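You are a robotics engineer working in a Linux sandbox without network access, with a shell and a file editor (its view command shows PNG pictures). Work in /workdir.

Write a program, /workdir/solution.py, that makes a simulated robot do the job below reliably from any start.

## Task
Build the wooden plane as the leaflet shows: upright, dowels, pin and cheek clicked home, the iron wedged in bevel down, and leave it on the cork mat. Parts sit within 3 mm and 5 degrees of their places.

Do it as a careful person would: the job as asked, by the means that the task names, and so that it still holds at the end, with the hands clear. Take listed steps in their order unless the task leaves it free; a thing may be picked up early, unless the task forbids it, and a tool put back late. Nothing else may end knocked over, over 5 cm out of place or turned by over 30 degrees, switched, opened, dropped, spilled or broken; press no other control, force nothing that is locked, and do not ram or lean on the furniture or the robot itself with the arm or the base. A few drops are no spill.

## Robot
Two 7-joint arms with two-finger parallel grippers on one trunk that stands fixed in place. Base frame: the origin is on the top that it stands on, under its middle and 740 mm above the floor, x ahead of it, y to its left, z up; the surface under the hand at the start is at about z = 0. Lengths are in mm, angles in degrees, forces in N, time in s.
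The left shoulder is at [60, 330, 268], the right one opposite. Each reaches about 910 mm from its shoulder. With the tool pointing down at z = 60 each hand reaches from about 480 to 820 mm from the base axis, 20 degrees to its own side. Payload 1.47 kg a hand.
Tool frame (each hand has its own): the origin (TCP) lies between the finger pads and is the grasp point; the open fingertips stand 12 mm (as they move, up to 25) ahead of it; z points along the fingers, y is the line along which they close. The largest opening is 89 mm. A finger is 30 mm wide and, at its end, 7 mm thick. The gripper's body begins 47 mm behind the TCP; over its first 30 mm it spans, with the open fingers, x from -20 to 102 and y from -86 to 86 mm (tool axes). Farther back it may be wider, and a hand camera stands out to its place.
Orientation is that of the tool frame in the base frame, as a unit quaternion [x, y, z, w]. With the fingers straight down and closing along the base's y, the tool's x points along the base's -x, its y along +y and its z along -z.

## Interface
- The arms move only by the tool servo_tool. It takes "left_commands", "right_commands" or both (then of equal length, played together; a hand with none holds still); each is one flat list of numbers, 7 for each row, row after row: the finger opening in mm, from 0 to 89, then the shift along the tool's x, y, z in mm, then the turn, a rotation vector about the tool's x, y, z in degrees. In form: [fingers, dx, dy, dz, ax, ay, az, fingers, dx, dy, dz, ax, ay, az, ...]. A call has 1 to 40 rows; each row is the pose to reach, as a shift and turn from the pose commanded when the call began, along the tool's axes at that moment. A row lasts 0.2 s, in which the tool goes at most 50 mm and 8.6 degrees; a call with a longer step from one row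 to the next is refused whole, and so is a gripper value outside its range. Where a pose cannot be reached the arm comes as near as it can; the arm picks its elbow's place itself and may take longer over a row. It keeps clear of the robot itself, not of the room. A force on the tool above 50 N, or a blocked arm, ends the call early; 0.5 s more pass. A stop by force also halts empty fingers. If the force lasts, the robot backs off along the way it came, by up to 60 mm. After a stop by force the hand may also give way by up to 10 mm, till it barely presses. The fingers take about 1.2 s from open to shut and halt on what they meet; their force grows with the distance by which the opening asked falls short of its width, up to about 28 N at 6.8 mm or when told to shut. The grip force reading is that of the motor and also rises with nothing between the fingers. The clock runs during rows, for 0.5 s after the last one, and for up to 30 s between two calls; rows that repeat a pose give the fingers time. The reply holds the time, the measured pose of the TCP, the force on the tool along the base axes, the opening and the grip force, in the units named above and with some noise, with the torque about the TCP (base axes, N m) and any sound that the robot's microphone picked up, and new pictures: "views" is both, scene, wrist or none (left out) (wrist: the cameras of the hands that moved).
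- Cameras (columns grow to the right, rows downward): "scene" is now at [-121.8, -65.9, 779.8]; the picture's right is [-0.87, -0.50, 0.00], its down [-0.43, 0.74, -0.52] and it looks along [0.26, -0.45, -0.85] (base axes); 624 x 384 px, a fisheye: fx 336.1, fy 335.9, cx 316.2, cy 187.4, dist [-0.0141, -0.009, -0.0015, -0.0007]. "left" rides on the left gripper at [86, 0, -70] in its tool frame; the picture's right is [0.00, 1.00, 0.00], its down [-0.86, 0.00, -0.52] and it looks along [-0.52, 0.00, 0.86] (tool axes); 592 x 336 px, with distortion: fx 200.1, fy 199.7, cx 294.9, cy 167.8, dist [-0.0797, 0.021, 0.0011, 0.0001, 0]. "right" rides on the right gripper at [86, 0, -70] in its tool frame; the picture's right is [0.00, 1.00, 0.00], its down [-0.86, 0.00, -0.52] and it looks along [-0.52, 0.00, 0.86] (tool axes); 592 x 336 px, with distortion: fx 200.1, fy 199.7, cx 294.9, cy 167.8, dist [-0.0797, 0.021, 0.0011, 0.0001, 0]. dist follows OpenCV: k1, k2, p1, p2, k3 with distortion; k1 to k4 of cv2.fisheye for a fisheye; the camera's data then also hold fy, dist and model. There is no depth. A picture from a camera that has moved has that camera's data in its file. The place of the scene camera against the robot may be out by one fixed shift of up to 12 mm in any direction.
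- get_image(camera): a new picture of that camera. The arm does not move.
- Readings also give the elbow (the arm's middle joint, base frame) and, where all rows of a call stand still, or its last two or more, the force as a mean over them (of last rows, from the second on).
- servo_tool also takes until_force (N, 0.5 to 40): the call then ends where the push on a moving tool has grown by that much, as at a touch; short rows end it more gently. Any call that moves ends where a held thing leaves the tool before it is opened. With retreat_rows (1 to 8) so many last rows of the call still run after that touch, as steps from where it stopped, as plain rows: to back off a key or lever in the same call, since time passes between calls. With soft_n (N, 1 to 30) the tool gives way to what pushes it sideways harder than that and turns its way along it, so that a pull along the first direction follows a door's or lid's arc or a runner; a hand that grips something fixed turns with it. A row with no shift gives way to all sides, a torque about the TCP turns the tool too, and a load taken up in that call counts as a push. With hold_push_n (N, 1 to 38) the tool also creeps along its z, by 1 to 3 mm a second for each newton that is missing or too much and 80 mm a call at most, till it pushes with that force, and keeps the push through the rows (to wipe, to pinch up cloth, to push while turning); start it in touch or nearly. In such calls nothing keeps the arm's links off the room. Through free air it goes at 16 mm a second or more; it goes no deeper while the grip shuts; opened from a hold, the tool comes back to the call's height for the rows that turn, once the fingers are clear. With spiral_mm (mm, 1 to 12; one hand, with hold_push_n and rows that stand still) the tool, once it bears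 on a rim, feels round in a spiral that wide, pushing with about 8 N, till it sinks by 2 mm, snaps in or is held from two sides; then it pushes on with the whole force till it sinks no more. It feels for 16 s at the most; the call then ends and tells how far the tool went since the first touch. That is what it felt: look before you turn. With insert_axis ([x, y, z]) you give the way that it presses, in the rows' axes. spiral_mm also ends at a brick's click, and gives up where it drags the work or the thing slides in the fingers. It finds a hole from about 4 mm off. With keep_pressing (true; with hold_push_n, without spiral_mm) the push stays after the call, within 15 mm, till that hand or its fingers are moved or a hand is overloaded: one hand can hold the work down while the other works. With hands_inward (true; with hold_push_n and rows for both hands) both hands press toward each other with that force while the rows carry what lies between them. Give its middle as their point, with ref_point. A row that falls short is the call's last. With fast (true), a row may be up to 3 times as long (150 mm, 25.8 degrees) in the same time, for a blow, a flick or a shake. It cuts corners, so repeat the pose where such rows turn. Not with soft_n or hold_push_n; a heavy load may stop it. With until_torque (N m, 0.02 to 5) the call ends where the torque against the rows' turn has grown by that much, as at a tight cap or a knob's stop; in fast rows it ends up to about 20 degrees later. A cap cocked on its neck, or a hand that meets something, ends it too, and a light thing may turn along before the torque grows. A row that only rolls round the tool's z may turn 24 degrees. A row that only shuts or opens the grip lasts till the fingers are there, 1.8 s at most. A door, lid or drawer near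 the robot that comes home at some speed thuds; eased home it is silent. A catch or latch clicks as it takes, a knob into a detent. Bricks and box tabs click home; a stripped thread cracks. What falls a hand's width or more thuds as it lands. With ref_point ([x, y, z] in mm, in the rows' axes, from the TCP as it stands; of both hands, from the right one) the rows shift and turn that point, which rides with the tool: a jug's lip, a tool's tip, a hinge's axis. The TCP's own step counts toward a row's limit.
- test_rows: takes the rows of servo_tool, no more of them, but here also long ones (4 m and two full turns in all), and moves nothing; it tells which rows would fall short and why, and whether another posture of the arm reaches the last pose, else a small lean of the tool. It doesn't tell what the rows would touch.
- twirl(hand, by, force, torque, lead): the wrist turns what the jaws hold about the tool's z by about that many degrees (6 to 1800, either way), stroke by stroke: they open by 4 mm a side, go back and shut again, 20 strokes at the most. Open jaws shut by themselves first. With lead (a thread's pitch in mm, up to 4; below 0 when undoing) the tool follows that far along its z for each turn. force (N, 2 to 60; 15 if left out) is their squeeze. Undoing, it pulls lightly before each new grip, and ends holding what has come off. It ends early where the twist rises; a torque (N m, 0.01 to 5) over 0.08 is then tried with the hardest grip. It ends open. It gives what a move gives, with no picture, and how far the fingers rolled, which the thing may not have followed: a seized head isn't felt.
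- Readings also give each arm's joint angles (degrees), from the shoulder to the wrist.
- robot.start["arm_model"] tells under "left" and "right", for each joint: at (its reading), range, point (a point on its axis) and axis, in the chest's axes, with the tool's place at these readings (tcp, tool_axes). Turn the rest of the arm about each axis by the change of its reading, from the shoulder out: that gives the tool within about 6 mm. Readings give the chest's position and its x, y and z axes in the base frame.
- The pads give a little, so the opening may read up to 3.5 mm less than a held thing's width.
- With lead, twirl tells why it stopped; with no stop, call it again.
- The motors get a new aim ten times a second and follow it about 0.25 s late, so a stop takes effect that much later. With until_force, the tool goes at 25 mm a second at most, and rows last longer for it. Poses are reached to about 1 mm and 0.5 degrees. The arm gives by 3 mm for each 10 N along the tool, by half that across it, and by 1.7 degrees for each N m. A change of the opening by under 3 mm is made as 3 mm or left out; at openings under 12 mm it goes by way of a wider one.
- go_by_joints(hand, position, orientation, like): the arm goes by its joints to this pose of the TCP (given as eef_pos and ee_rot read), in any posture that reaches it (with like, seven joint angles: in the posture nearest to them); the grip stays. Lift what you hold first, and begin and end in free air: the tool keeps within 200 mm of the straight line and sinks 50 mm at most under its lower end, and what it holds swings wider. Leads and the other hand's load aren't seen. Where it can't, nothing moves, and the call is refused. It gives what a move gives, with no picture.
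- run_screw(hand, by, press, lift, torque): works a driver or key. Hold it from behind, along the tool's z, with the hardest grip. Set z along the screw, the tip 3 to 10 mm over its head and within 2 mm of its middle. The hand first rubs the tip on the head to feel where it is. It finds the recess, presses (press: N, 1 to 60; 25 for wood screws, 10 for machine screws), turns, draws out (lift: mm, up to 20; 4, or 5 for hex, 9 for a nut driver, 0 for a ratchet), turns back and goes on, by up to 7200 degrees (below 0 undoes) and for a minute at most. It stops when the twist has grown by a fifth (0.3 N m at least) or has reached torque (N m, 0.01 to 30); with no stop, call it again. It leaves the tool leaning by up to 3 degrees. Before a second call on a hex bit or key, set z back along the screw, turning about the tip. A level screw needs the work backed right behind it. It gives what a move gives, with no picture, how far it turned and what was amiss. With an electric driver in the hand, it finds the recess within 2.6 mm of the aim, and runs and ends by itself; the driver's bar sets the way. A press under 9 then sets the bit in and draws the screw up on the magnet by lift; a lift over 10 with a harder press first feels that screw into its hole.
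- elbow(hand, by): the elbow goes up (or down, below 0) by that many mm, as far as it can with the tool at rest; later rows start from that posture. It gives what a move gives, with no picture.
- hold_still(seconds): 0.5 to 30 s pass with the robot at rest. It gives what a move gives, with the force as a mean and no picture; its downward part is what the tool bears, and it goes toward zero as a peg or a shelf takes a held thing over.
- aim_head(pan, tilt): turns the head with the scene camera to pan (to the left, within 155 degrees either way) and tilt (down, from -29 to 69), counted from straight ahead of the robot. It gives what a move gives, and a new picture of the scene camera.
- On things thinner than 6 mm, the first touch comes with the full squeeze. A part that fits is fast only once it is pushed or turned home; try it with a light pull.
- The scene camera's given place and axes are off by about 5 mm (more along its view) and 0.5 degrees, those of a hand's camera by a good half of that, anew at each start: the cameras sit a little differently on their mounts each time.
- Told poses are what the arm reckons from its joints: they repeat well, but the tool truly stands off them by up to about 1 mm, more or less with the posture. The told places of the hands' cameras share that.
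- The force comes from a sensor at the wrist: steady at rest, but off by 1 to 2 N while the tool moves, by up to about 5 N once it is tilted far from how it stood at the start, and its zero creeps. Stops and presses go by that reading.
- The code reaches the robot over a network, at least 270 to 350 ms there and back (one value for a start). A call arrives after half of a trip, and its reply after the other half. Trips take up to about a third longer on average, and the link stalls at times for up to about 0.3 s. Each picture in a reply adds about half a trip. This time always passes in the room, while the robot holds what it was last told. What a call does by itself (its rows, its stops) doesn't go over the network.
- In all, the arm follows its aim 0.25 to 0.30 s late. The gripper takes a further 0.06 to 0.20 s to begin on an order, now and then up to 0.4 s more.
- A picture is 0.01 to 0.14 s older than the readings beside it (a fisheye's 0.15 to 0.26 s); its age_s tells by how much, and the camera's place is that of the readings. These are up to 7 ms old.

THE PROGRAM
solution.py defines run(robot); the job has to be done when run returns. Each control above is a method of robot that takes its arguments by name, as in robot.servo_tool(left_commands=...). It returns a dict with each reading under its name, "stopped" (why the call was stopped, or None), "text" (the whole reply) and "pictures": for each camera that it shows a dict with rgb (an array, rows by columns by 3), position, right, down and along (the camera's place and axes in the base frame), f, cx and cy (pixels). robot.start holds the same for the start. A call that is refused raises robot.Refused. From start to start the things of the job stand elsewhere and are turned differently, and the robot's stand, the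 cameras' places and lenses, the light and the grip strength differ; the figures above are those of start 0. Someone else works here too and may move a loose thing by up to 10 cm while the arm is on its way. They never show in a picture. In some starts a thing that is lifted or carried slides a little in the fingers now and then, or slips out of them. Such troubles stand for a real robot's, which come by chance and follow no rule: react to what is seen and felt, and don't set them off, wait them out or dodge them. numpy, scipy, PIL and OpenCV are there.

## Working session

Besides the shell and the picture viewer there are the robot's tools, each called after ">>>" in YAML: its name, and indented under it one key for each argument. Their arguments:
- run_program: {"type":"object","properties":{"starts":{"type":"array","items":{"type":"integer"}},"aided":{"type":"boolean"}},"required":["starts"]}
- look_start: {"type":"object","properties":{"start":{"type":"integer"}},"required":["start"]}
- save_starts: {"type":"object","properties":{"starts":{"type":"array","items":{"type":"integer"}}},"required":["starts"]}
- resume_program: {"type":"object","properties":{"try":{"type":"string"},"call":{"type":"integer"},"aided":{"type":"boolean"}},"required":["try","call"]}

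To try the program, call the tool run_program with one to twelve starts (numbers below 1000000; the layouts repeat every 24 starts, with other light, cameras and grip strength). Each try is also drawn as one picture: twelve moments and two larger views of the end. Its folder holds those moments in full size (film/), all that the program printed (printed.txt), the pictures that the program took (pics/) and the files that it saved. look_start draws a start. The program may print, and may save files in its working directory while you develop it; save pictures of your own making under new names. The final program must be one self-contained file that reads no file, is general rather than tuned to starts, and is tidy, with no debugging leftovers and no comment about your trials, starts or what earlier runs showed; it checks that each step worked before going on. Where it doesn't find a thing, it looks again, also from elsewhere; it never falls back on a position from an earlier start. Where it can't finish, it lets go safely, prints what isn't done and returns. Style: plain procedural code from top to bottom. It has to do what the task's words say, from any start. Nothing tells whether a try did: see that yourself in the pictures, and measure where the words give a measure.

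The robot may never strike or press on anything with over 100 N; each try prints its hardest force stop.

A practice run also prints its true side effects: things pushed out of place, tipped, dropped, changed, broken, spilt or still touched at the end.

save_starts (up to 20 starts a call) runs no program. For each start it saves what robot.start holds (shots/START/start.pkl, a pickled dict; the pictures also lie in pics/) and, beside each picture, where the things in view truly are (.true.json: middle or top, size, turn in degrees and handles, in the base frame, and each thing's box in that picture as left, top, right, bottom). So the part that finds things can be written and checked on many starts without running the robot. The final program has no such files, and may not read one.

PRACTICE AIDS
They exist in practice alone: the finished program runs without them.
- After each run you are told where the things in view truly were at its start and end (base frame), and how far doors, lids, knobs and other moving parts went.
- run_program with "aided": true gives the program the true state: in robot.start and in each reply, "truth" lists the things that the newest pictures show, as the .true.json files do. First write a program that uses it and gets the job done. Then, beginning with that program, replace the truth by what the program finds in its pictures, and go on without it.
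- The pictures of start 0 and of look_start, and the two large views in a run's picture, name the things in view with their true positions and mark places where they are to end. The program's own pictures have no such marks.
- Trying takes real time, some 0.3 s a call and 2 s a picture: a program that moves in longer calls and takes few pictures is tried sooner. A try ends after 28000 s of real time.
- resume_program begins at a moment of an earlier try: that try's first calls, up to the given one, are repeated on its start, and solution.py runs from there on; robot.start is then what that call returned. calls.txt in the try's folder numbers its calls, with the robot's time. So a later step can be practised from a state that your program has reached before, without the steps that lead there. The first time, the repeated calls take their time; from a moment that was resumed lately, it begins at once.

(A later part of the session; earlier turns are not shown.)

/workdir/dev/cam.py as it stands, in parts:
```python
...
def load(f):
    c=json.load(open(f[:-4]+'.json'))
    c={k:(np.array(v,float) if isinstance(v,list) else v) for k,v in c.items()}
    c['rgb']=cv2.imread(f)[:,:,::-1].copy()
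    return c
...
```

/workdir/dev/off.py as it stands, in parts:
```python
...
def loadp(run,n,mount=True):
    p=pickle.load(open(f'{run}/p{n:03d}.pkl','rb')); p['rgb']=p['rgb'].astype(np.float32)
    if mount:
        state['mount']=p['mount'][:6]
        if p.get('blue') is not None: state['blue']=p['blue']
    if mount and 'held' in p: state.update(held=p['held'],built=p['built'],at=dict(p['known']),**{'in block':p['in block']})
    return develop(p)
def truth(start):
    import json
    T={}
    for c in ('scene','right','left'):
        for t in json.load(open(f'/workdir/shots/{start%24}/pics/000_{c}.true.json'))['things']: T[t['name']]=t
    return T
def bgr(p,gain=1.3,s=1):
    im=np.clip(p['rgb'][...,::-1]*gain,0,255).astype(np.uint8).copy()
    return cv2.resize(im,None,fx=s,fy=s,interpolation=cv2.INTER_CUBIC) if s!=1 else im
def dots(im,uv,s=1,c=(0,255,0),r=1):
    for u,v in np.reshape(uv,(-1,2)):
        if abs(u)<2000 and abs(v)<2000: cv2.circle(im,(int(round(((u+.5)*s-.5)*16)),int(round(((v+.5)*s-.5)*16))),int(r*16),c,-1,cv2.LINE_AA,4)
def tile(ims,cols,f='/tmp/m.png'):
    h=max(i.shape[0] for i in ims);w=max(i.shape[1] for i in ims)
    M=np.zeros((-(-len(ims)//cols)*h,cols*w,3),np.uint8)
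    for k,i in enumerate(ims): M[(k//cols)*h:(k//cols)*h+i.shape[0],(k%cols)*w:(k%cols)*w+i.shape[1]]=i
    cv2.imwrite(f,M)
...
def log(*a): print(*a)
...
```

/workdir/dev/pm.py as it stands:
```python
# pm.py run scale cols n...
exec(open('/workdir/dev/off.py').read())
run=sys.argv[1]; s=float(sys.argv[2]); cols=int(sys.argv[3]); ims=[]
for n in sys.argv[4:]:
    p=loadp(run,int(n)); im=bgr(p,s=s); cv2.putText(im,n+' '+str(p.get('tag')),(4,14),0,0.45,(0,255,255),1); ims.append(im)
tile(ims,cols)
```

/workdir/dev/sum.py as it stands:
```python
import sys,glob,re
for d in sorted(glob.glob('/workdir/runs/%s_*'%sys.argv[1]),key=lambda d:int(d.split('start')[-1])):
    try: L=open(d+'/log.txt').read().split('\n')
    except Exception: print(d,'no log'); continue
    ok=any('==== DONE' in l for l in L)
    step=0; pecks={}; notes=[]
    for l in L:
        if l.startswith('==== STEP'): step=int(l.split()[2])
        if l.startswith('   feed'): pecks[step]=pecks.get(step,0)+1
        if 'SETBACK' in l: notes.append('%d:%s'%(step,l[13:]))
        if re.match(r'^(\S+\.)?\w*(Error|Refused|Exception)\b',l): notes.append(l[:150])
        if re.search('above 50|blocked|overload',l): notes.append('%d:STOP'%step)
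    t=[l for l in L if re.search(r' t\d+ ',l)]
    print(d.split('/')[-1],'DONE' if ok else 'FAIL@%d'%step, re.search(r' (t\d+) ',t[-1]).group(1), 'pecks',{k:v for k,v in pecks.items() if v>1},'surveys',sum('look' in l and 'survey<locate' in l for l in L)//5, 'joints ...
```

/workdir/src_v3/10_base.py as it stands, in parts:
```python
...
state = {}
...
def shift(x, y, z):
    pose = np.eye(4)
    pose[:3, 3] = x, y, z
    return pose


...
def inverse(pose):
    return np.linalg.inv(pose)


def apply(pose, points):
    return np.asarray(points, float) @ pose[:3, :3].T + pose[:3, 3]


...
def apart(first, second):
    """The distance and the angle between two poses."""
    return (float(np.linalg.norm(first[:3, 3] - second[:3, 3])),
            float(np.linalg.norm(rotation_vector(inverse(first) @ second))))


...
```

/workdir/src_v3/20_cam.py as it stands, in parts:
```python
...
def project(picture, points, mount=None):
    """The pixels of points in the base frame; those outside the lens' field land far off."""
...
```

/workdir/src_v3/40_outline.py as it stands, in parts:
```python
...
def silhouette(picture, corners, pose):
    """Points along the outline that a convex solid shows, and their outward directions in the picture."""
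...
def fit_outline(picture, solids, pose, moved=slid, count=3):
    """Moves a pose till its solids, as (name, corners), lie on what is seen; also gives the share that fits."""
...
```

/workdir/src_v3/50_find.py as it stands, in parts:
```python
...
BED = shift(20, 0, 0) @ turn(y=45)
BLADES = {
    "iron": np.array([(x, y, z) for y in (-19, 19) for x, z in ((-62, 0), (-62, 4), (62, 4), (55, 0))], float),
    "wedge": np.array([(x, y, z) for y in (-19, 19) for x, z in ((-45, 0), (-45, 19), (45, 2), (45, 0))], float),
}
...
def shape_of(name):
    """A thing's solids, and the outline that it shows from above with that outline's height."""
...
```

View /workdir/start0/pics/000_scene.png

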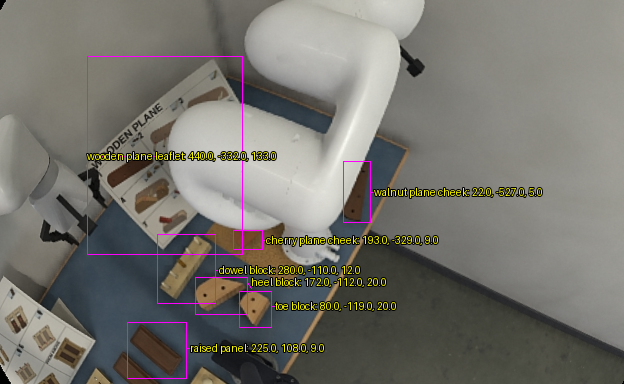

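```bash
cd /workdir; for f in runs/0[12]*_*/log.txt runs/03[0-6]*/log.txt; do awk -v f=$f '/==== STEP/{s=$0} /DROPPED|left the tool/{print f, s, substr($0,1,160)}' $f; done 2>/dev/null | head -40; cat runs/032_start16/printed.txt | head -20; ls runs/032_start16 | head -80; python dev/sum.py 032
```

```text
runs/027_start4/log.txt ==== STEP 4 click in the third dowel 93 travel<fit_rod<<lambda>  t198 [251.1, -310.0, 136.0] F [0.3, 0.4, 0.7] w 0.0 q 37 -54 -17 171 -28 71 -49 stopped in row 13 : the held thing left the tool; th
runs/029_start5/log.txt ==== STEP 8 fit the toe block 200 move<fit_wood  t384 [43.7, -133.4, 105.1] F [0.1, -0.1, -1.4] w 40.1 q 62 -47 38 169 27 64 148 stopped in row 5 : the held thing left the tool; the commande
runs/029_start5/log.txt ==== STEP 8 fit the toe block    DROPPED [  4.06 -82.88  61.19]
runs/029_start9/log.txt ==== STEP 7 fit the heel block 179 move<fit_wood  t362 [172.0, -103.0, 126.0] F [0.1, 0.6, 0.4] w 40.0 q 69 -14 1 148 -8 69 -16 stopped in row 7 : the held thing left the tool; the commanded 
runs/029_start9/log.txt ==== STEP 7 fit the heel block    DROPPED [ 147.43 -162.71   79.89]
runs/032_start16/log.txt ==== STEP 7 fit the heel block 171 move<fit_wood  t342 [167.3, -70.4, 125.6] F [0.3, 0.3, 0.0] w 39.9 q 95 -9 -19 143 -14 69 -16 stopped in row 7 : the held thing left the tool; the commanded
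runs/032_start16/log.txt ==== STEP 7 fit the heel block    DROPPED [ 153.14 -133.69   79.66]
runs/032_start22/log.txt ==== STEP 7 fit the heel block 193 move<fit_wood  t380 [145.2, -99.3, 116.3] F [0.2, -0.4, 0.5] w 40.0 q 93 -15 -14 151 -14 67 -16 stopped in row 6 : the held thing left the tool; the command
runs/032_start22/log.txt ==== STEP 7 fit the heel block    DROPPED [ 134.91 -162.92   70.14]
calls.txt
film
film.png
log.txt
p001.pkl
p002.pkl
p003.pkl
p004.pkl
p005.pkl
p006.pkl
p007.pkl
p008.pkl
p009.pkl
p010.pkl
p011.pkl
p012.pkl
p013.pkl
p014.pkl
p015.pkl
p016.pkl
p017.pkl
p018.pkl
p019.pkl
p020.pkl
p021.pkl
p022.pkl
p023.pkl
p024.pkl
p025.pkl
p026.pkl
p027.pkl
p028.pkl
p029.pkl
p030.pkl
p031.pkl
p032.pkl
p033.pkl
pics
printed.txt
solution.py
state_00.pkl
state_01.pkl
state_02.pkl
state_03.pkl
state_04.pkl
state_05.pkl
state_06.pkl
state_drop.pkl
state_set07_0.pkl
032_start10 FAIL@7 t560 pecks {} surveys 6 joints 0 ['7:the fingers did not close on the part', '7:the heel was not found within reach', '7:the heel was not found within reach', '7:the heel was not found within reach']
032_start11 FAIL@8 t829 pecks {7: 2} surveys 8 joints 0 ['8:the toe was not found within reach', '8:the toe was not found within reach', '8:the toe was not found within reach', '8:the toe was not found within reach']
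032_start13 DONE t665 pecks {9: 2} surveys 0 joints 0 
032_start14 DONE t706 pecks {2: 2, 8: 6} surveys 0 joints 0 
032_start15 DONE t683 pecks {9: 2} surveys 0 joints 0 
032_start16 FAIL@7 t344 pecks {4: 2} surveys 0 joints 0 ['7:the part slipped out of the fingers']
032_start17 DONE t661 pecks {2: 2, 6: 2} surveys 0 joints 0 
032_start18 DONE t690 pecks {9: 4} surveys 0 joints 0 
032_start19 DONE t691 pecks {6: 2, 14: 3} surveys 0 joints 0 
032_start20 DONE t739 pecks {4: 7, 5: 2, 6: 2, 7: 6} surveys 0 joints 0 
032_start21 DONE t674 pecks {4: 2} surveys 0 joints 0 
032_start22 FAIL@7 t382 pecks {2: 3, 3: 4, 4: 6, 6: 2} surveys 0 joints 0 ['7:the part slipped out of the fingers']
```

```bash
cd /workdir; awk '/==== STEP 8/{p=1} p' runs/032_start11/log.txt | cut -c1-210 | head -40; python - <<'E'
exec(open('/workdir/dev/off.py').read())
for s in range(24):
    T=truth(s)
    print(s,' '.join('%s(%d,%d,%d)'%(k,*T[n]['centre'][:2],T[n]['yaw']) for k,n in (('toe','toe block'),('heel','heel block'),('blk','dowel block'),('wal','walnut plane cheek'),('iron','thick plane iron'),('wdg','plane wedge')) if n in T))
E
```

```text
==== STEP 8 fit the toe block
   costs [ 5.89  5.99  4.51  7.21  6.73 10.88  7.64 15.54]
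187 travel<hover_over<locate  t376 [71.4, -66.7, 144.9] F [0.1, 0.2, -0.2] w 88.8 q 104 -12 -11 143 -7 74 -7  
188 test right hand would fall short: row 1 (row 1: the arm would meet the robot's body; short by 5.0 mm and 0.0 degrees; no clear posture reaches the last pose from here; it does with the tool turned by [-3.0,
191 travel<hover_over<locate  t380 [72.8, -71.6, 142.7] F [0.5, 0.1, -0.2] w 88.8 q 101 -28 -12 156 -9 62 -7  
192 travel<hover_over<locate  t381 [74.7, -72.7, 144.5] F [0.1, 0.3, -0.4] w 88.8 q 101 -29 -12 156 -9 62 -8  
   look 33 locate<fit_wood
   found toe [ 33.1  -25.15   0.  ] -76.69 ERR [-1.44  0.99] 0.3
   costs [0.]
195 test right hand would fall short: row 1 (row 1: the arm would meet the robot's body; short by 117.0 mm and 4.0 degrees; another posture of the arm reaches the last pose)
196 travel<hover_over<locate  t389 [258.8, -385.4, 156.8] F [0.1, 0.4, -0.4] w 88.8 q 43 -75 -41 167 -48 90 -55  
   look 34 locate<fit_wood
   spot body [ 231.84 -325.86    4.  ] -89.62 share 0.77
   hole misses None
   found body [ 231.84 -325.86    4.  ] -89.62 ERR [-1.16  1.31] 0.4
   costs [ 5.98  6.86  4.46  7.41  7.61 10.97  7.82 15.78]
201 travel<hover_over<locate  t398 [71.2, -70.7, 146.5] F [0.2, 0.2, -0.8] w 88.8 q 100 -13 -8 144 -6 74 -7  
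   look 35 locate<fit_wood
204 travel<survey<locate  t403 [103.8, -84.5, 240.4] F [0.6, 0.1, -0.3] w 88.8 q 91 -58 -9 159 -9 68 8  
   look 36 survey<locate
206 travel<survey<locate  t407 [236.9, -154.1, 240.4] F [-0.1, 0.1, -0.5] w 88.8 q 68 -60 -18 159 -19 70 17  
   look 37 survey<locate
208 travel<survey<locate  t411 [270.5, -330.3, 239.6] F [0.2, 0.4, -0.3] w 88.8 q 37 -76 -24 162 -28 84 30  
   look 38 survey<locate
210 travel<survey<locate  t416 [236.8, -507.4, 239.2] F [0.0, 0.3, -0.3] w 88.8 q 11 -75 -36 156 -42 87 42  
   look 39 survey<locate
212 travel<survey<locate  t420 [81.7, -579.2, 240.1] F [0.0, 0.0, -0.5] w 88.8 q -15 -85 -39 154 -49 98 51  
   look 40 survey<locate
   costs [ 5.97  6.48  4.46  5.06  7.24 10.98  5.45 16.35]
214 test right hand would fall short: row 1 (row 1: the arm would meet the robot's body; short by 433.0 mm and 139.0 degrees; another posture of the arm reaches the last pose)
216 travel<hover_over<locate  t428 [74.5, -68.0, 145.9] F [0.1, -0.2, -0.4] w 88.8 q 117 -14 -26 143 -9 74 -2  
   look 41 locate<fit_wood
   costs [ 8.83  6.33  4.56  2.17  6.59 11.    2.41  6.79]
220 test right hand would fall short: row 1 (row 1: joint 2, 4 at its end (1 is at the shoulder); short by 189.0 mm and 25.0 degrees; another posture of the arm reaches the last pose)
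221 travel<hover_over<locate  t437 [250.9, -250.8, 149.9] F [0.1, 0.5, -0.4] w 88.8 q 44 -45 2 167 -22 69 124  
   look 42 locate<fit_wood
   costs [  8.9    6.34   7.68 102.57  13.84  10.41  95.36   9.67]
224 test right hand would fall short: row 1 (row 1: joint 2, 4 at its end (1 is at the shoulder); short by 325.0 mm and 142.0 degrees; another posture of the arm reaches the last pose)
225 test right hand would fall short: row 1 (row 1: joint 2, 4 at its end (1 is at the shoulder); short by 116.0 mm and 107.0 degrees; another posture of the arm reaches the last pose)
226 travel<hover_over<locate  t445 [93.5, -602.3, 143.8] F [0.4, 0.2, -0.2] w 88.8 q -71 -24 -10 153 -6 60 175  
0 toe(80,-119,-89) heel(172,-112,-115) blk(280,-110,-89) wal(22,-527,-72) iron(243,-558,-104) wdg(175,-542,-104)
1 toe(5,-156,-73) heel(200,-125,-85) blk(278,-99,-86) wal(113,-615,-87) iron(313,-581,-104) wdg(245,-564,-104)
2 toe(53,-147,-92) heel(191,-115,-82) blk(279,-93,-97) wal(73,-600,-80) iron(255,-586,-90) wdg(185,-586,-90)
3 toe(37,-136,-85) heel(149,-89,-97) blk(313,-77,-104) wal(62,-617,-71) iron(263,-568,-116) wdg(200,-537,-116)
4 toe(56,-136,-64) heel(142,-94,-83) blk(316,-112,-67) wal(0,-573,-94) iron(246,-566,-72)
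5 toe(45,-136,-76) heel(151,-114,-91) blk(228,-48,-83) wal(35,-552,-66) iron(239,-528,-76) wdg(171,-545,-76)
6 toe(14,-115,-85) heel(161,-96,-88) blk(246,-102,-77) wal(33,-604,-91) iron(263,-583,-99) wdg(194,-572,-99)
7 toe(63,-88,-94) heel(175,-120,-105) blk(269,-111,-92) wal(54,-595,-99) iron(277,-597,-109) wdg(211,-575,-109)
8 toe(108,-130,-85) heel(184,-85,-95) blk(275,-118,-97) wal(98,-580,-83) iron(286,-522,-90) wdg(216,-522,-90)
9 toe(45,-143,-98) heel(171,-124,-88) blk(285,-106,-105) wal(24,-581,-75) iron(234,-553,-94) wdg(164,-548,-94)
10 toe(28,-119,-86) heel(180,-80,-77) blk(285,-108,-88) wal(8,-569,-78) iron(331,-570,-104) wdg(263,-554,-104)
11 toe(74,-80,-77) heel(166,-93,-108) blk(301,-113,-94) wal(57,-589,-71) iron(261,-550,-87) wdg(191,-554,-87)
12 toe(1,-148,-110) heel(159,-123,-84) blk(237,-106,-93) wal(21,-584,-76) iron(225,-541,-73) wdg(159,-562,-73)
13 toe(88,-105,-75) heel(191,-128,-91) blk(270,-91,-84) wal(4,-565,-102) iron(277,-573,-111) wdg(212,-548,-111)
14 toe(31,-143,-113) heel(166,-74,-69) blk(273,-104,-73) wal(38,-569,-100) iron(219,-569,-86) wdg(149,-574,-86)
15 toe(48,-126,-64) heel(156,-82,-100) blk(255,-69,-90) wal(-9,-564,-86) iron(233,-602,-119) wdg(171,-568,-119)
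16 toe(39,-109,-115) heel(172,-92,-78) blk(265,-83,-87) wal(8,-561,-79)
17 toe(50,-145,-71) heel(151,-97,-85) blk(286,-73,-94) wal(95,-604,-90) iron(254,-583,-86) wdg(184,-587,-86)
18 toe(4,-153,-106) heel(145,-77,-97) blk(246,-107,-83) wal(64,-616,-72) iron(266,-576,-67) wdg(202,-604,-67)
19 toe(57,-132,-83) heel(175,-110,-68) blk(272,-102,-88) wal(90,-577,-83) iron(267,-596,-93) wdg(197,-593,-93)
20 toe(46,-113,-73) heel(142,-88,-80) blk(228,-59,-81) wal(6,-558,-103) iron(240,-545,-69) wdg(175,-570,-69)
21 toe(70,-97,-102) heel(197,-131,-91) blk(270,-103,-86) wal(10,-573,-98) iron(254,-536,-66) wdg(190,-565,-66)
22 toe(20,-103,-91) heel(150,-118,-75) blk(258,-112,-90) wal(41,-612,-85) iron(231,-547,-92)
23 toe(5,-154,-85) heel(174,-80,-57) blk(265,-96,-90) wal(88,-603,-82) iron(278,-521,-78) wdg(209,-536,-78)
```

```bash
cd /workdir; python dev/pm.py runs/032_start11 1.2 2 33 35 36 41
```

```text
(no output)
```

View /tmp/m.png

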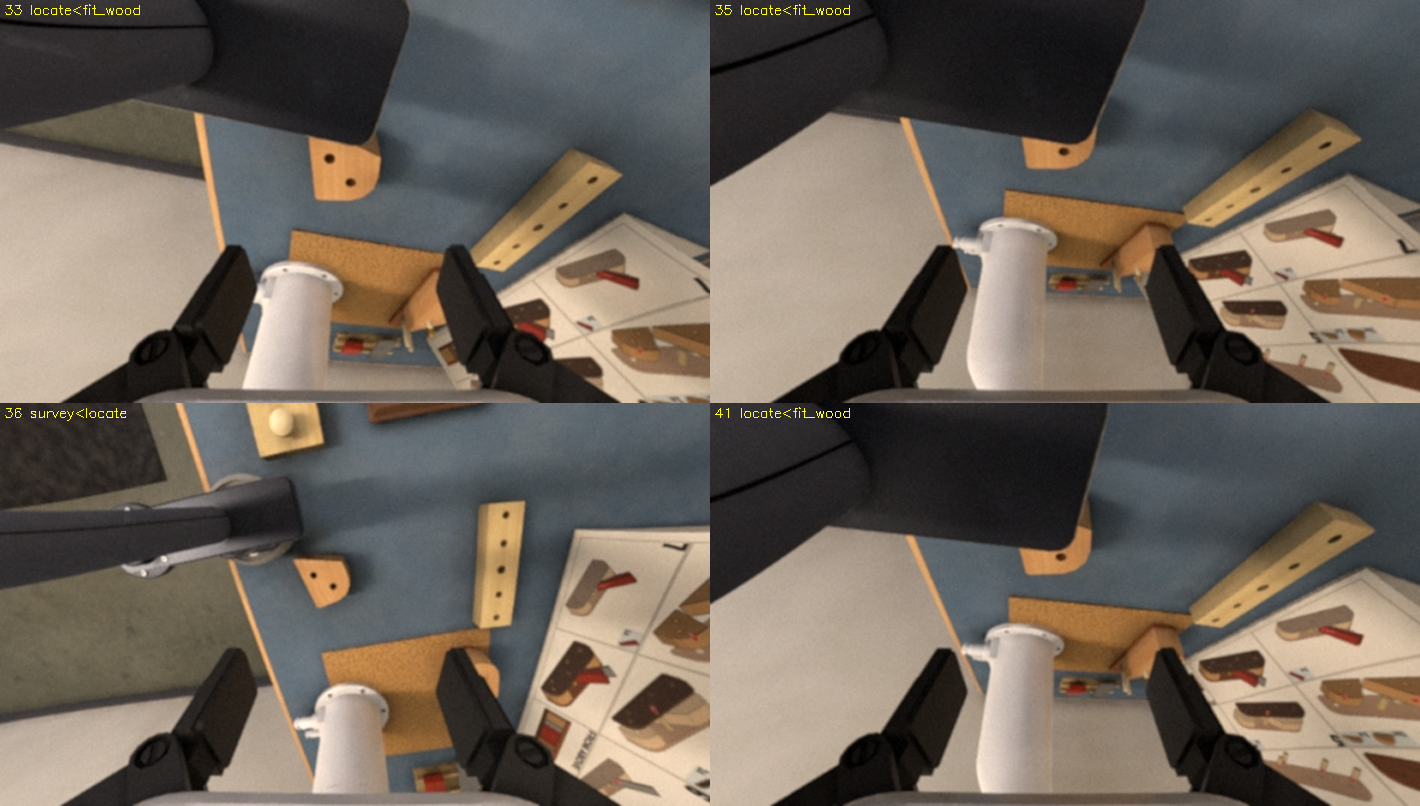

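```bash
cd /workdir; cat > /tmp/t1.py <<'E'
exec(open('/workdir/dev/off.py').read())
ims=[]
for run in sorted(glob.glob('runs/03[12]_start*'))+sorted(glob.glob('runs/030_start*')):
    L=open(run+'/log.txt').read()
    if '==== DONE' not in L: continue
    for f in sorted(glob.glob(run+'/p0*.pkl')):
        q=pickle.load(open(f,'rb'))
        if q['tag'].startswith('fit_blade') and not q['held']:
            p=loadp(run,int(f[-7:-4])); body=p['known']['upright']
            T={t['name']:t for t in p['truth']}
            name='iron' if p['step']==13 else 'wedge'
            in_body=BED@(shift(-66,0,0) if name=='iron' else shift(-55.7,0,4))
            built=shape_of('upright')[0]
            pose,sh=fit_outline(p,built,body)
            bed=pose@in_body
            others=[(n,apply(inverse(in_body),c)) for n,c in built]
            fit,sh2=fit_outline(p,[(name,BLADES[name])],bed,lambda v:shift(v[0],v[1],0),2)
            t=T.get('thick plane iron' if name=='iron' else 'plane wedge'); c=T.get('cherry plane cheek')
            print(run[5:],name,'body moved %.1f %.1f sh %.2f'%(*apart(pose,body),sh),'along',(inverse(bed)@fit)[:2,3],'sh %.2f'%sh2, t and (t['centre'],t['foot_top_z']), c and c['centre'])
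            if len(ims)<6:
                im=bgr(p,s=1.2)
                dots(im,project(p,apply(fit,silhouette(p,BLADES[name],fit)[0])),1.2); ims.append(im)
tile(ims,2)
E
python /tmp/t1.py
```

```text
032_start13 iron body moved 1.6 0.1 sh 0.46 along [ 0.03 -0.16] sh 0.27 ([253.0, -318.0, 46.0], [1.0, 90.0]) [278.0, -337.0, 30.0]
032_start13 wedge body moved 0.5 0.4 sh 0.38 along [4.07 0.09] sh 0.55 ([253.0, -327.0, 50.0], [10.0, 91.0]) [277.0, -341.0, 30.0]
032_start14 iron body moved 3.0 0.0 sh 0.49 along [ 0.05 -0.21] sh 0.30 ([250.0, -317.0, 45.0], [1.0, 89.0]) [275.0, -335.0, 30.0]
032_start14 wedge body moved 2.5 1.1 sh 0.51 along [ 2.14 -0.47] sh 0.52 ([250.0, -327.0, 51.0], [10.0, 92.0]) [275.0, -342.0, 30.0]
032_start15 iron body moved 2.6 0.1 sh 0.43 along [-0.01  0.17] sh 0.27 ([255.0, -313.0, 46.0], [1.0, 90.0]) [279.0, -331.0, 30.0]
032_start15 wedge body moved 1.6 0.0 sh 0.40 along [6.1  0.82] sh 0.61 ([255.0, -322.0, 49.0], [8.0, 90.0]) [279.0, -334.0, 30.0]
032_start17 iron body moved 2.6 0.1 sh 0.51 along [-0.01  0.26] sh 0.33 ([253.0, -318.0, 45.0], [1.0, 89.0]) [277.0, -336.0, 30.0]
032_start17 wedge body moved 1.9 0.7 sh 0.45 along [4.58 0.97] sh 0.60 ([254.0, -327.0, 50.0], [9.0, 91.0]) [277.0, -340.0, 30.0]
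032_start18 iron body moved 2.0 0.1 sh 0.48 along [-0.02  0.17] sh 0.31 ([253.0, -311.0, 45.0], [1.0, 89.0]) [278.0, -329.0, 30.0]
032_start18 wedge body moved 6.0 0.4 sh 0.48 along [5.16 0.99] sh 0.59 ([255.0, -326.0, 47.0], [7.0, 88.0]) [278.0, -336.0, 31.0]
032_start19 iron body moved 1.5 0.1 sh 0.51 along [ 8.84 -0.17] sh 0.41 ([253.0, -319.0, 45.0], [1.0, 90.0]) [277.0, -337.0, 30.0]
032_start19 wedge body moved 4.5 0.2 sh 0.41 along [-2.46  0.12] sh 0.57 ([253.0, -326.0, 51.0], [10.0, 91.0]) [277.0, -340.0, 30.0]
032_start20 iron body moved 2.9 0.2 sh 0.50 along [ 0.01 -0.13] sh 0.29 ([254.0, -316.0, 46.0], [1.0, 90.0]) [279.0, -333.0, 30.0]
032_start20 wedge body moved 1.8 0.2 sh 0.44 along [5.91 0.08] sh 0.49 ([254.0, -325.0, 50.0], [9.0, 90.0]) [279.0, -338.0, 30.0]
032_start21 iron body moved 1.2 0.5 sh 0.48 along [ 0.01 -0.34] sh 0.30 ([252.0, -321.0, 45.0], [1.0, 89.0]) [277.0, -339.0, 30.0]
032_start21 wedge body moved 1.3 0.1 sh 0.46 along [ 2.31 -0.13] sh 0.56 ([252.0, -329.0, 51.0], [10.0, 92.0]) [277.0, -343.0, 30.0]
```

View /tmp/m.png

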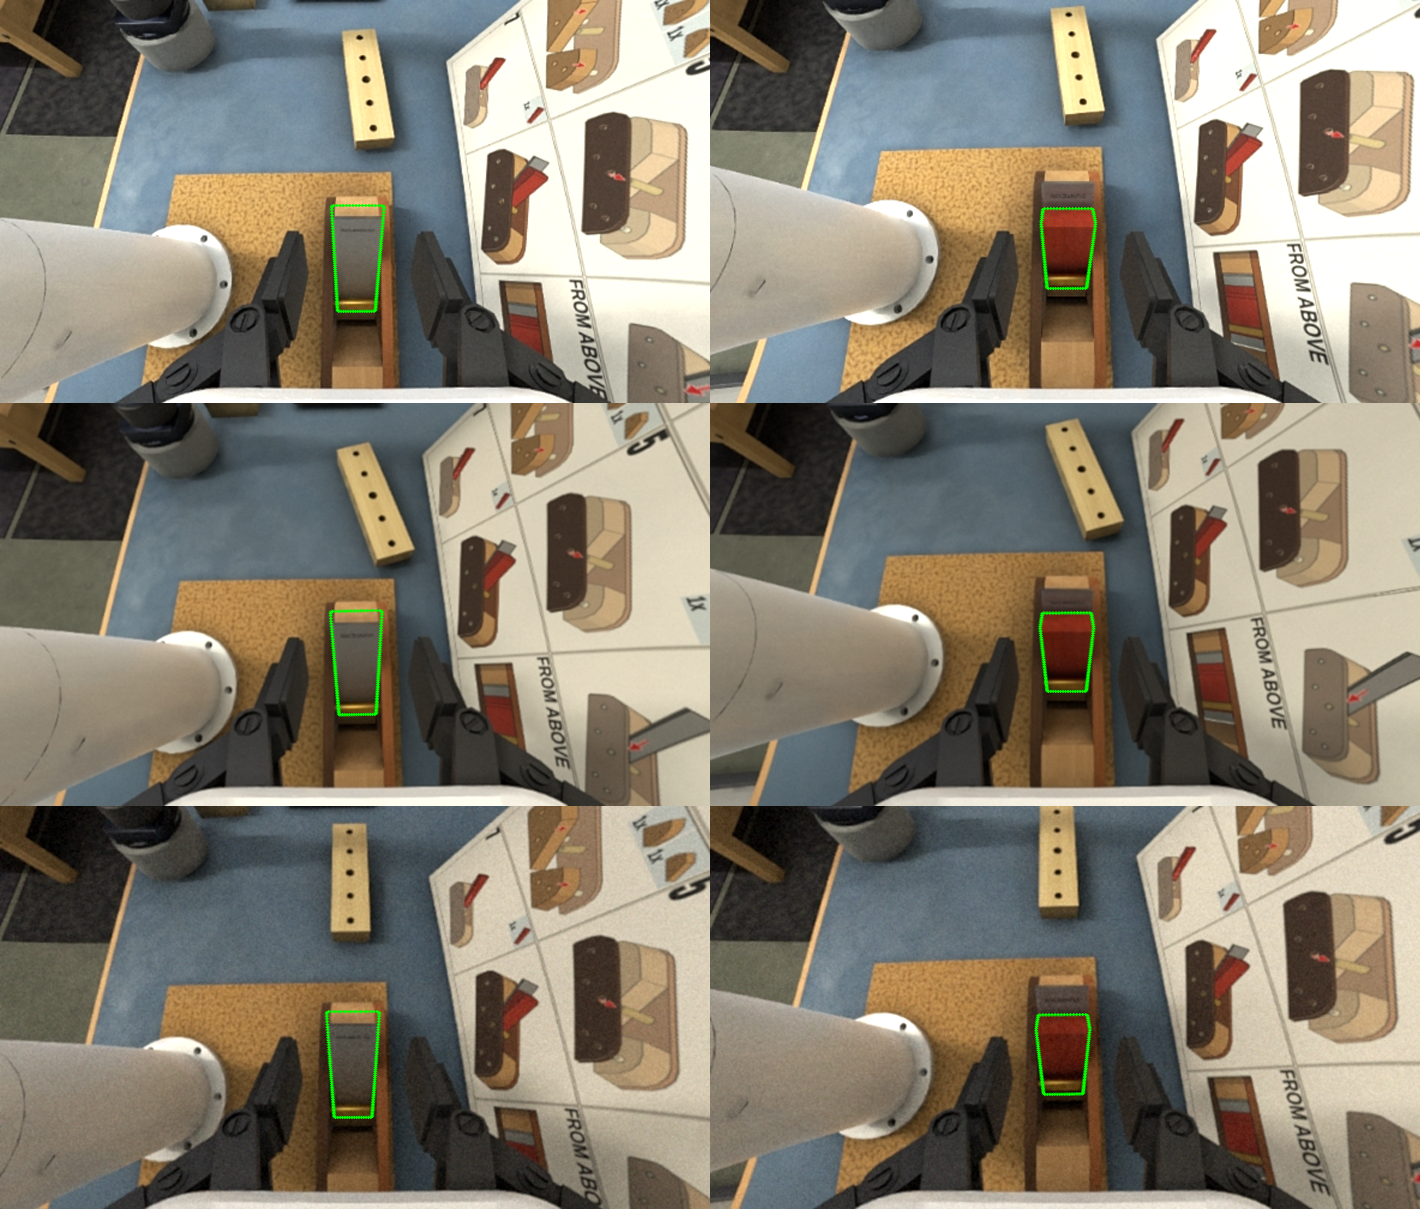

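```bash
cd /workdir; cat > /tmp/t1.py <<'E'
exec(open('/workdir/dev/off.py').read())
ims=[]
state['tints']['pin']=(0.45,1.05)
BUTT=np.array([(x, y, z) for y in (-19, 19) for x, z in ((-45, 0), (-45, 19), (-15, 13.3), (-15, 0))], float)
IB=np.array([(x, y, z) for y in (-19, 19) for x in (-62,-20) for z in (0,4)], float)
for run in sorted(glob.glob('runs/03[12]_start*'))+sorted(glob.glob('runs/030_start*'))+sorted(glob.glob('runs/029_start*')):
    L=open(run+'/log.txt').read()
    if '==== DONE' not in L: continue
    for f in sorted(glob.glob(run+'/p0*.pkl')):
        q=pickle.load(open(f,'rb'))
        if q['tag'].startswith('fit_blade') and not q['held'] and 'upright' in q['known']:
            p=loadp(run,int(f[-7:-4])); body=p['known']['upright']
            T={t['name']:t for t in p['truth']}
            name='iron' if p['step']==13 else 'wedge'
            in_body=BED@(shift(-58,0,0) if name=='iron' else shift(-55.7,0,4))
            built=shape_of('upright')[0]
            if name=='wedge': built=built+[('iron',apply(BED@shift(-58,0,0),BLADES['iron']))]
            pose,sh=fit_outline(p,built,body)
            if name=='wedge':
                f2,_=fit_outline(p,[('iron',apply(BED@shift(-58,0,0),IB))],pose,lambda v:shift(v[0],v[1],0),2)
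                pose=f2
            bed=pose@in_body
            fit,sh2=fit_outline(p,[(name,IB if name=='iron' else BUTT)],bed,lambda v:shift(v[0],v[1],0),2)
            t=T.get('thick plane iron' if name=='iron' else 'plane wedge'); c=T.get('cherry plane cheek')
            rel=np.array(t['centre'])-c['centre']; at=((20+rel[1])/.707+9.25+(t['centre'][2]-4)/.707-9.25)/2
            print(run[5:],name,'body y err %.1f sh %.2f'%(pose[1,3]-c['centre'][1],sh),'along',(inverse(bed)@fit)[:2,3],'sh %.2f'%sh2, 'true along %.1f'%(55.7-at) if name=='wedge' else '')
            if len(ims)<4:
                im=bgr(p,s=2)[150:600,500:900].copy()
                im=bgr(p,s=2); dots(im,project(p,apply(fit,silhouette(p,IB if name=='iron' else BUTT,fit)[0])),2); ims.append(im[200:660,520:900])
tile(ims,4)
E
python /tmp/t1.py
```

```text
032_start13 iron body y err -0.1 sh 0.49 along [ 0.72 -0.18] sh 0.74 
032_start13 wedge body y err 2.3 sh 0.32 along [3.66 0.14] sh 0.77 true along -0.9
032_start14 iron body y err -0.1 sh 0.48 along [ 1.08 -0.19] sh 0.76 
032_start14 wedge body y err 1.9 sh 0.43 along [ 1.55 -0.41] sh 0.78 true along -2.3
032_start15 iron body y err 1.4 sh 0.46 along [1.89 0.18] sh 0.73 
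032_start15 wedge body y err 0.4 sh 0.32 along [2.37 0.84] sh 0.78 true along 1.2
032_start17 iron body y err 0.8 sh 0.54 along [1.58 0.23] sh 0.76 
032_start17 wedge body y err 1.5 sh 0.38 along [2.46 0.97] sh 0.77 true along -0.2
032_start18 iron body y err 1.5 sh 0.52 along [1.59 0.21] sh 0.76 
032_start18 wedge body y err 1.3 sh 0.46 along [6.76 0.84] sh 0.78 true along 4.1
032_start19 iron body y err -0.7 sh 0.51 along [ 1.06 -0.14] sh 0.74 
032_start19 wedge body y err -2.4 sh 0.35 along [-2.52  0.08] sh 0.78 true along -1.6
032_start20 iron body y err 0.9 sh 0.50 along [ 2.   -0.16] sh 0.77 
032_start20 wedge body y err 4.5 sh 0.38 along [ 5.73 -0.14] sh 0.74 true along -0.2
032_start21 iron body y err -0.3 sh 0.48 along [ 1.77 -0.38] sh 0.76 
032_start21 wedge body y err 1.1 sh 0.39 along [ 2.04 -0.1 ] sh 0.78 true along -1.6
029_start6 iron body y err 1.7 sh 0.50 along [ 1.9  -0.13] sh 0.79 
029_start6 wedge body y err 0.6 sh 0.33 along [1.75 0.98] sh 0.78 true along 0.5
```

View /tmp/m.png

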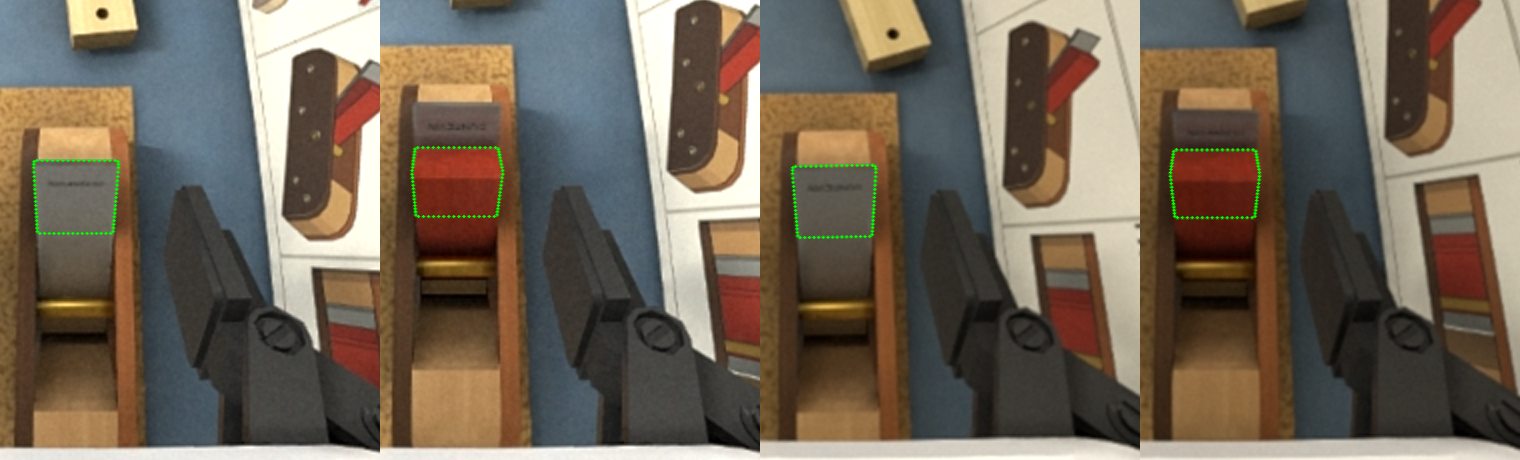

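```bash
cd /workdir; cat /tmp/wedge_test.py | head -50; for r in 034_start17 035_start18 036_start18; do echo $r; grep -E ">>|depth" runs/$r/log.txt | cut -c1-230 | tail -24; done
```

```text
def run(robot):
    restore(robot,BLOB); state['opening']=26; state['aim']=state['tool']; state['held']=None
    body=state['at']['upright']; bed=body@BED
    d=unit(bed[:3,0]*24-bed[:3,2]*3.7); a0=state['aim']
    def show(tag):
        look()
        T={t['name']:t for t in state['truth']}
        log('   >>',tag,'hand',bed[:3,:3].T@(state['tool'][:3,3]-a0[:3,3]),'F',bed[:3,:3].T@state['force'],[(T[n]['centre'],T[n]['tilt'],T[n]['yaw']) for n in ('plane wedge','thick plane iron','heel block') if n in T])
    for k,n in ((8,0),(10,1),(11,2),(12,3),(13,4),(14,4),(15,4),(16,4),(17,4),(19,4),(21,4),(23,4),(25,4),(27,4),(29,4)):
        follow(between(state['aim'],shift(*(d*k-bed[:3,2]*n))@a0,1),rest=3); show(k)
        if np.linalg.norm(state['force'])>36: break
034_start17
   >> 4 hand [ 4.17  0.6  -0.07] F [-1.63  0.3   0.64] [('plane ', [-320.0, 55.0], 50), ('thick ', [-318.0, 46.0], 44), ('brass ', [-344.0, 39.0], 90), ('heel b', [-299.0, 30.0], 90), ('toe bl', [-398.0, 30.0], 90)]
   >> 5 hand [ 4.74  0.6  -0.21] F [-2.4  -0.1   1.84] [('plane ', [-321.0, 54.0], 50), ('thick ', [-318.0, 46.0], 44), ('brass ', [-344.0, 39.0], 90), ('heel b', [-299.0, 30.0], 90), ('toe bl', [-398.0, 30.0], 90)]
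   >> 6 hand [ 5.94  0.51 -0.28] F [-3.18  0.3   1.63] [('plane ', [-321.0, 54.0], 50), ('thick ', [-318.0, 46.0], 44), ('brass ', [-344.0, 39.0], 90), ('heel b', [-299.0, 30.0], 90), ('toe bl', [-398.0, 30.0], 90)]
   >> 7 hand [ 6.86  0.51 -0.21] F [-3.54  0.2   1.56] [('plane ', [-322.0, 53.0], 50), ('thick ', [-318.0, 46.0], 44), ('brass ', [-344.0, 39.0], 90), ('heel b', [-299.0, 30.0], 90), ('toe bl', [-398.0, 30.0], 90)]
   >> 8 hand [ 7.99  0.61 -0.35] F [-3.32 -0.    1.63] [('plane ', [-323.0, 52.0], 50), ('thick ', [-318.0, 46.0], 44), ('brass ', [-344.0, 39.0], 90), ('heel b', [-300.0, 30.0], 90), ('toe bl', [-399.0, 30.0], 90)]
   >> 9 hand [ 8.63  0.71 -0.43] F [-4.31 -0.2   2.19] [('plane ', [-323.0, 52.0], 50), ('thick ', [-318.0, 46.0], 44), ('brass ', [-345.0, 39.0], 90), ('heel b', [-300.0, 30.0], 90), ('toe bl', [-399.0, 30.0], 90)]
   >> 10 hand [10.32  0.21 -0.42] F [-3.68  0.9   2.69] [('plane ', [-325.0, 50.0], 50), ('thick ', [-318.0, 46.0], 45), ('brass ', [-345.0, 39.0], 90), ('heel b', [-300.0, 30.0], 90), ('toe bl', [-399.0, 30.0], 90)]
   >> 11 hand [11.1   0.41 -0.5 ] F [-5.44 -0.5   4.17] [('plane ', [-325.0, 50.0], 50), ('thick ', [-318.0, 46.0], 45), ('brass ', [-345.0, 39.0], 90), ('heel b', [-300.0, 30.0], 90), ('toe bl', [-399.0, 30.0], 90)]
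   >> 12 hand [11.53  0.51 -0.5 ] F [-6.5  -0.6   4.67] [('plane ', [-325.0, 50.0], 50), ('thick ', [-318.0, 46.0], 45), ('brass ', [-345.0, 39.0], 90), ('heel b', [-300.0, 30.0], 90), ('toe bl', [-399.0, 30.0], 90)]
   >> 13 hand [11.74  0.61 -0.42] F [-9.83 -1.4   7.28] [('plane ', [-325.0, 49.0], 50), ('thick ', [-318.0, 46.0], 45), ('brass ', [-345.0, 39.0], 90), ('heel b', [-300.0, 30.0], 90), ('toe bl', [-399.0, 30.0], 90)]
   >> 14 hand [12.02  0.71 -0.14] F [-10.75   1.19   5.8 ] [('plane ', [-326.0, 49.0], 50), ('thick ', [-318.0, 47.0], 45), ('brass ', [-345.0, 39.0], 90), ('heel b', [-300.0, 30.0], 90), ('toe bl', [-399.0, 30.0], 90)]
   >> 15 hand [12.16  0.71 -0.  ] F [-16.12   0.69   7.49] [('plane ', [-326.0, 49.0], 51), ('thick ', [-318.0, 47.0], 45), ('brass ', [-345.0, 39.0], 90), ('heel b', [-300.0, 30.0], 90), ('toe bl', [-399.0, 30.0], 90)]
   >> 16 hand [12.23  0.71 -0.07] F [-19.59  -0.11   9.83] [('plane ', [-326.0, 49.0], 51), ('thick ', [-318.0, 47.0], 45), ('brass ', [-345.0, 39.0], 90), ('heel b', [-300.0, 30.0], 90), ('toe bl', [-399.0, 30.0], 90)]
   >> 17 hand [12.3   0.71 -0.  ] F [-23.33  -0.71  12.3 ] [('plane ', [-326.0, 49.0], 51), ('thick ', [-318.0, 47.0], 45), ('brass ', [-345.0, 39.0], 90), ('heel b', [-300.0, 30.0], 90), ('toe bl', [-399.0, 30.0], 90)]
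   >> 18 hand [12.37  0.81  0.07] F [-25.1   -1.21  11.67] [('plane ', [-326.0, 49.0], 51), ('thick ', [-318.0, 47.0], 45), ('brass ', [-345.0, 39.0], 90), ('heel b', [-300.0, 30.0], 90), ('toe bl', [-399.0, 30.0], 90)]
   >> 19 hand [12.44  0.71 -0.  ] F [-29.21   1.98  11.95] [('plane ', [-326.0, 49.0], 51), ('thick ', [-318.0, 47.0], 45), ('brass ', [-345.0, 39.0], 90), ('heel b', [-300.0, 30.0], 90), ('toe bl', [-399.0, 30.0], 90)]
   >> end hand [-61.33  17.53  89.01] F [-0.07  0.2  -0.78] [('plane ', [-326.0, 49.0], 51), ('thick ', [-318.0, 47.0], 45), ('brass ', [-345.0, 39.0], 90), ('heel b', [-300.0, 30.0], 90), ('toe bl', [-399.0, 30.0], 90)]
035_start18
   >> 4 hand [ 3.4  -0.59  0.14] F [-1.63  0.99 -0.64] [([252.0, -314.0, 55.0], 50, -91.0), ([253.0, -312.0, 46.0], 44, -90.0), ([253.0, -293.0, 30.0], 90, -91.0)]
   >> 8 hand [ 6.93 -0.48 -0.14] F [-2.05 -0.2   0.92] [([252.0, -317.0, 52.0], 50, -91.0), ([253.0, -313.0, 46.0], 44, -91.0), ([253.0, -294.0, 30.0], 90, -91.0)]
   >> 11 hand [ 9.48 -0.28  0.14] F [-4.38 -0.5   3.11] [([252.0, -319.0, 51.0], 50, -91.0), ([253.0, -313.0, 46.0], 44, -91.0), ([253.0, -294.0, 30.0], 90, -91.0)]
   >> 13 hand [10.96 -0.27  0.35] F [-6.86 -0.21  3.75] [([253.0, -320.0, 49.0], 50, -91.0), ([253.0, -313.0, 46.0], 44, -91.0), ([253.0, -295.0, 30.0], 90, -91.0)]
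   >> 15 hand [12.37 -0.17  0.64] F [-7.5  -0.11  3.82] [([253.0, -321.0, 49.0], 50, -90.0), ([253.0, -313.0, 46.0], 45, -91.0), ([253.0, -295.0, 30.0], 90, -91.0)]
   >> 17 hand [13.79 -0.07  0.64] F [-10.32  -0.41   5.37] [([253.0, -322.0, 48.0], 50, -90.0), ([253.0, -313.0, 46.0], 45, -91.0), ([253.0, -295.0, 30.0], 90, -91.0)]
   >> 19 hand [15.7   0.24  0.99] F [-13.79  -0.72   7.  ] [([253.0, -323.0, 47.0], 50, -90.0), ([254.0, -313.0, 47.0], 45, -91.0), ([253.0, -295.0, 30.0], 90, -91.0)]
   >> back hand [-0.28  0.1   0.71] F [ 3.96  0.5  -4.24] [([253.0, -312.0, 58.0], 50, -90.0), ([253.0, -303.0, 57.0], 45, -90.0), ([253.0, -285.0, 40.0], 90, -90.0)]
   >> 4 hand [2.82 1.71 0.84] F [-0.64 -0.   -0.64] [([254.0, -315.0, 56.0], 50, -91.0), ([255.0, -314.0, 46.0], 43, -90.0), ([254.0, -294.0, 30.0], 90, -90.0)]
   >> 8 hand [6.93 1.82 0.7 ] F [-0.35  0.    0.78] [([255.0, -318.0, 53.0], 50, -90.0), ([255.0, -314.0, 46.0], 44, -90.0), ([254.0, -295.0, 30.0], 90, -90.0)]
   >> 11 hand [9.05 1.52 0.99] F [-3.47  0.8   1.48] [([254.0, -319.0, 51.0], 50, -90.0), ([255.0, -314.0, 46.0], 44, -90.0), ([254.0, -296.0, 30.0], 90, -90.0)]
   >> 13 hand [10.39  1.83  1.06] F [-4.81 -0.6   3.11] [([255.0, -320.0, 51.0], 50, -90.0), ([255.0, -314.0, 46.0], 44, -90.0), ([254.0, -296.0, 30.0], 90, -90.0)]
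   >> 15 hand [12.02  1.83  1.13] F [-7.78  0.19  3.39] [([255.0, -321.0, 50.0], 50, -90.0), ([255.0, -314.0, 46.0], 44, -90.0), ([254.0, -296.0, 30.0], 90, -90.0)]
   >> 17 hand [13.43  2.04  1.41] F [-10.04  -0.31   4.95] [([255.0, -322.0, 49.0], 50, -90.0), ([255.0, -314.0, 46.0], 45, -90.0), ([254.0, -296.0, 30.0], 90, -90.0)]
   >> 19 hand [15.13  2.04  1.83] F [-11.17  -0.31   6.22] [([255.0, -324.0, 48.0], 50, -90.0), ([255.0, -315.0, 47.0], 45, -90.0), ([254.0, -297.0, 30.0], 90, -90.0)]
   >> back hand [-0.42  0.2   1.56] F [ 0.63  0.9  -2.34] [([253.0, -313.0, 59.0], 50, -90.0), ([254.0, -313.0, 46.0], 44, -90.0), ([253.0, -294.0, 30.0], 90, -90.0)]
036_start18
   >> 8 hand [ 7.42  0.62 -0.07] F [-1.84  1.    0.56] [([253.0, -317.0, 52.0], 50, -91.0), ([253.0, -312.0, 46.0], 44, -91.0), ([253.0, -294.0, 30.0], 90, -91.0)]
   >> 10 hand [ 8.55  0.82 -0.36] F [-4.74 -0.6   3.47] [([254.0, -318.0, 51.0], 50, -91.0), ([253.0, -312.0, 46.0], 44, -91.0), ([253.0, -294.0, 30.0], 90, -91.0)]
   >> 11 hand [ 9.19  1.02 -0.43] F [-4.88 -1.2   6.72] [([254.0, -318.0, 50.0], 50, -91.0), ([253.0, -312.0, 46.0], 44, -91.0), ([253.0, -294.0, 30.0], 90, -91.0)]
   >> 12 hand [10.11  1.42 -0.5 ] F [-7.35 -2.1   8.63] [([254.0, -319.0, 50.0], 50, -91.0), ([254.0, -312.0, 46.0], 44, -91.0), ([253.0, -294.0, 30.0], 90, -91.0)]
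   >> 13 hand [10.81  1.72 -0.36] F [-9.26 -1.3  10.11] [([254.0, -319.0, 49.0], 50, -91.0), ([254.0, -312.0, 46.0], 44, -91.0), ([253.0, -294.0, 30.0], 90, -91.0)]
   >> 14 hand [11.8   1.73 -0.5 ] F [-9.83 -1.5  10.4 ] [([254.0, -320.0, 49.0], 50, -91.0), ([254.0, -312.0, 46.0], 44, -91.0), ([253.0, -294.0, 30.0], 90, -91.0)]
   >> 15 hand [12.51  1.73 -0.5 ] F [-10.04  -1.4   10.33] [([254.0, -320.0, 48.0], 50, -91.0), ([254.0, -312.0, 46.0], 44, -91.0), ([253.0, -294.0, 30.0], 90, -91.0)]
   >> 16 hand [13.22  1.83 -0.5 ] F [-12.72  -2.1   12.03] [([255.0, -321.0, 48.0], 50, -91.0), ([254.0, -312.0, 46.0], 44, -91.0), ([254.0, -294.0, 30.0], 90, -91.0)]
   >> 17 hand [14.07  1.83 -0.5 ] F [-13.01  -2.2   12.31] [([255.0, -321.0, 47.0], 50, -91.0), ([254.0, -312.0, 46.0], 44, -91.0), ([254.0, -294.0, 30.0], 90, -91.0)]
   >> 19 hand [15.48  1.74 -0.64] F [-16.76  -0.91  11.95] [([255.0, -322.0, 46.0], 50, -91.0), ([254.0, -312.0, 46.0], 45, -91.0), ([254.0, -294.0, 30.0], 90, -91.0)]
   >> 21 hand [15.98  1.84 -0.57] F [-19.73  -0.82  12.52] [([255.0, -323.0, 46.0], 50, -90.0), ([254.0, -312.0, 46.0], 45, -91.0), ([254.0, -294.0, 30.0], 90, -90.0)]
   >> 23 hand [17.11  1.84 -0.29] F [-28.99  -2.53  15.56] [([255.0, -323.0, 45.0], 50, -90.0), ([254.0, -312.0, 47.0], 45, -91.0), ([254.0, -294.0, 30.0], 90, -90.0)]
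   >> 25 hand [17.46  1.84 -0.22] F [-33.01  -3.04  17.47] [([255.0, -323.0, 45.0], 51, -90.0), ([254.0, -312.0, 47.0], 45, -90.0), ([254.0, -294.0, 30.0], 90, -90.0)]
```

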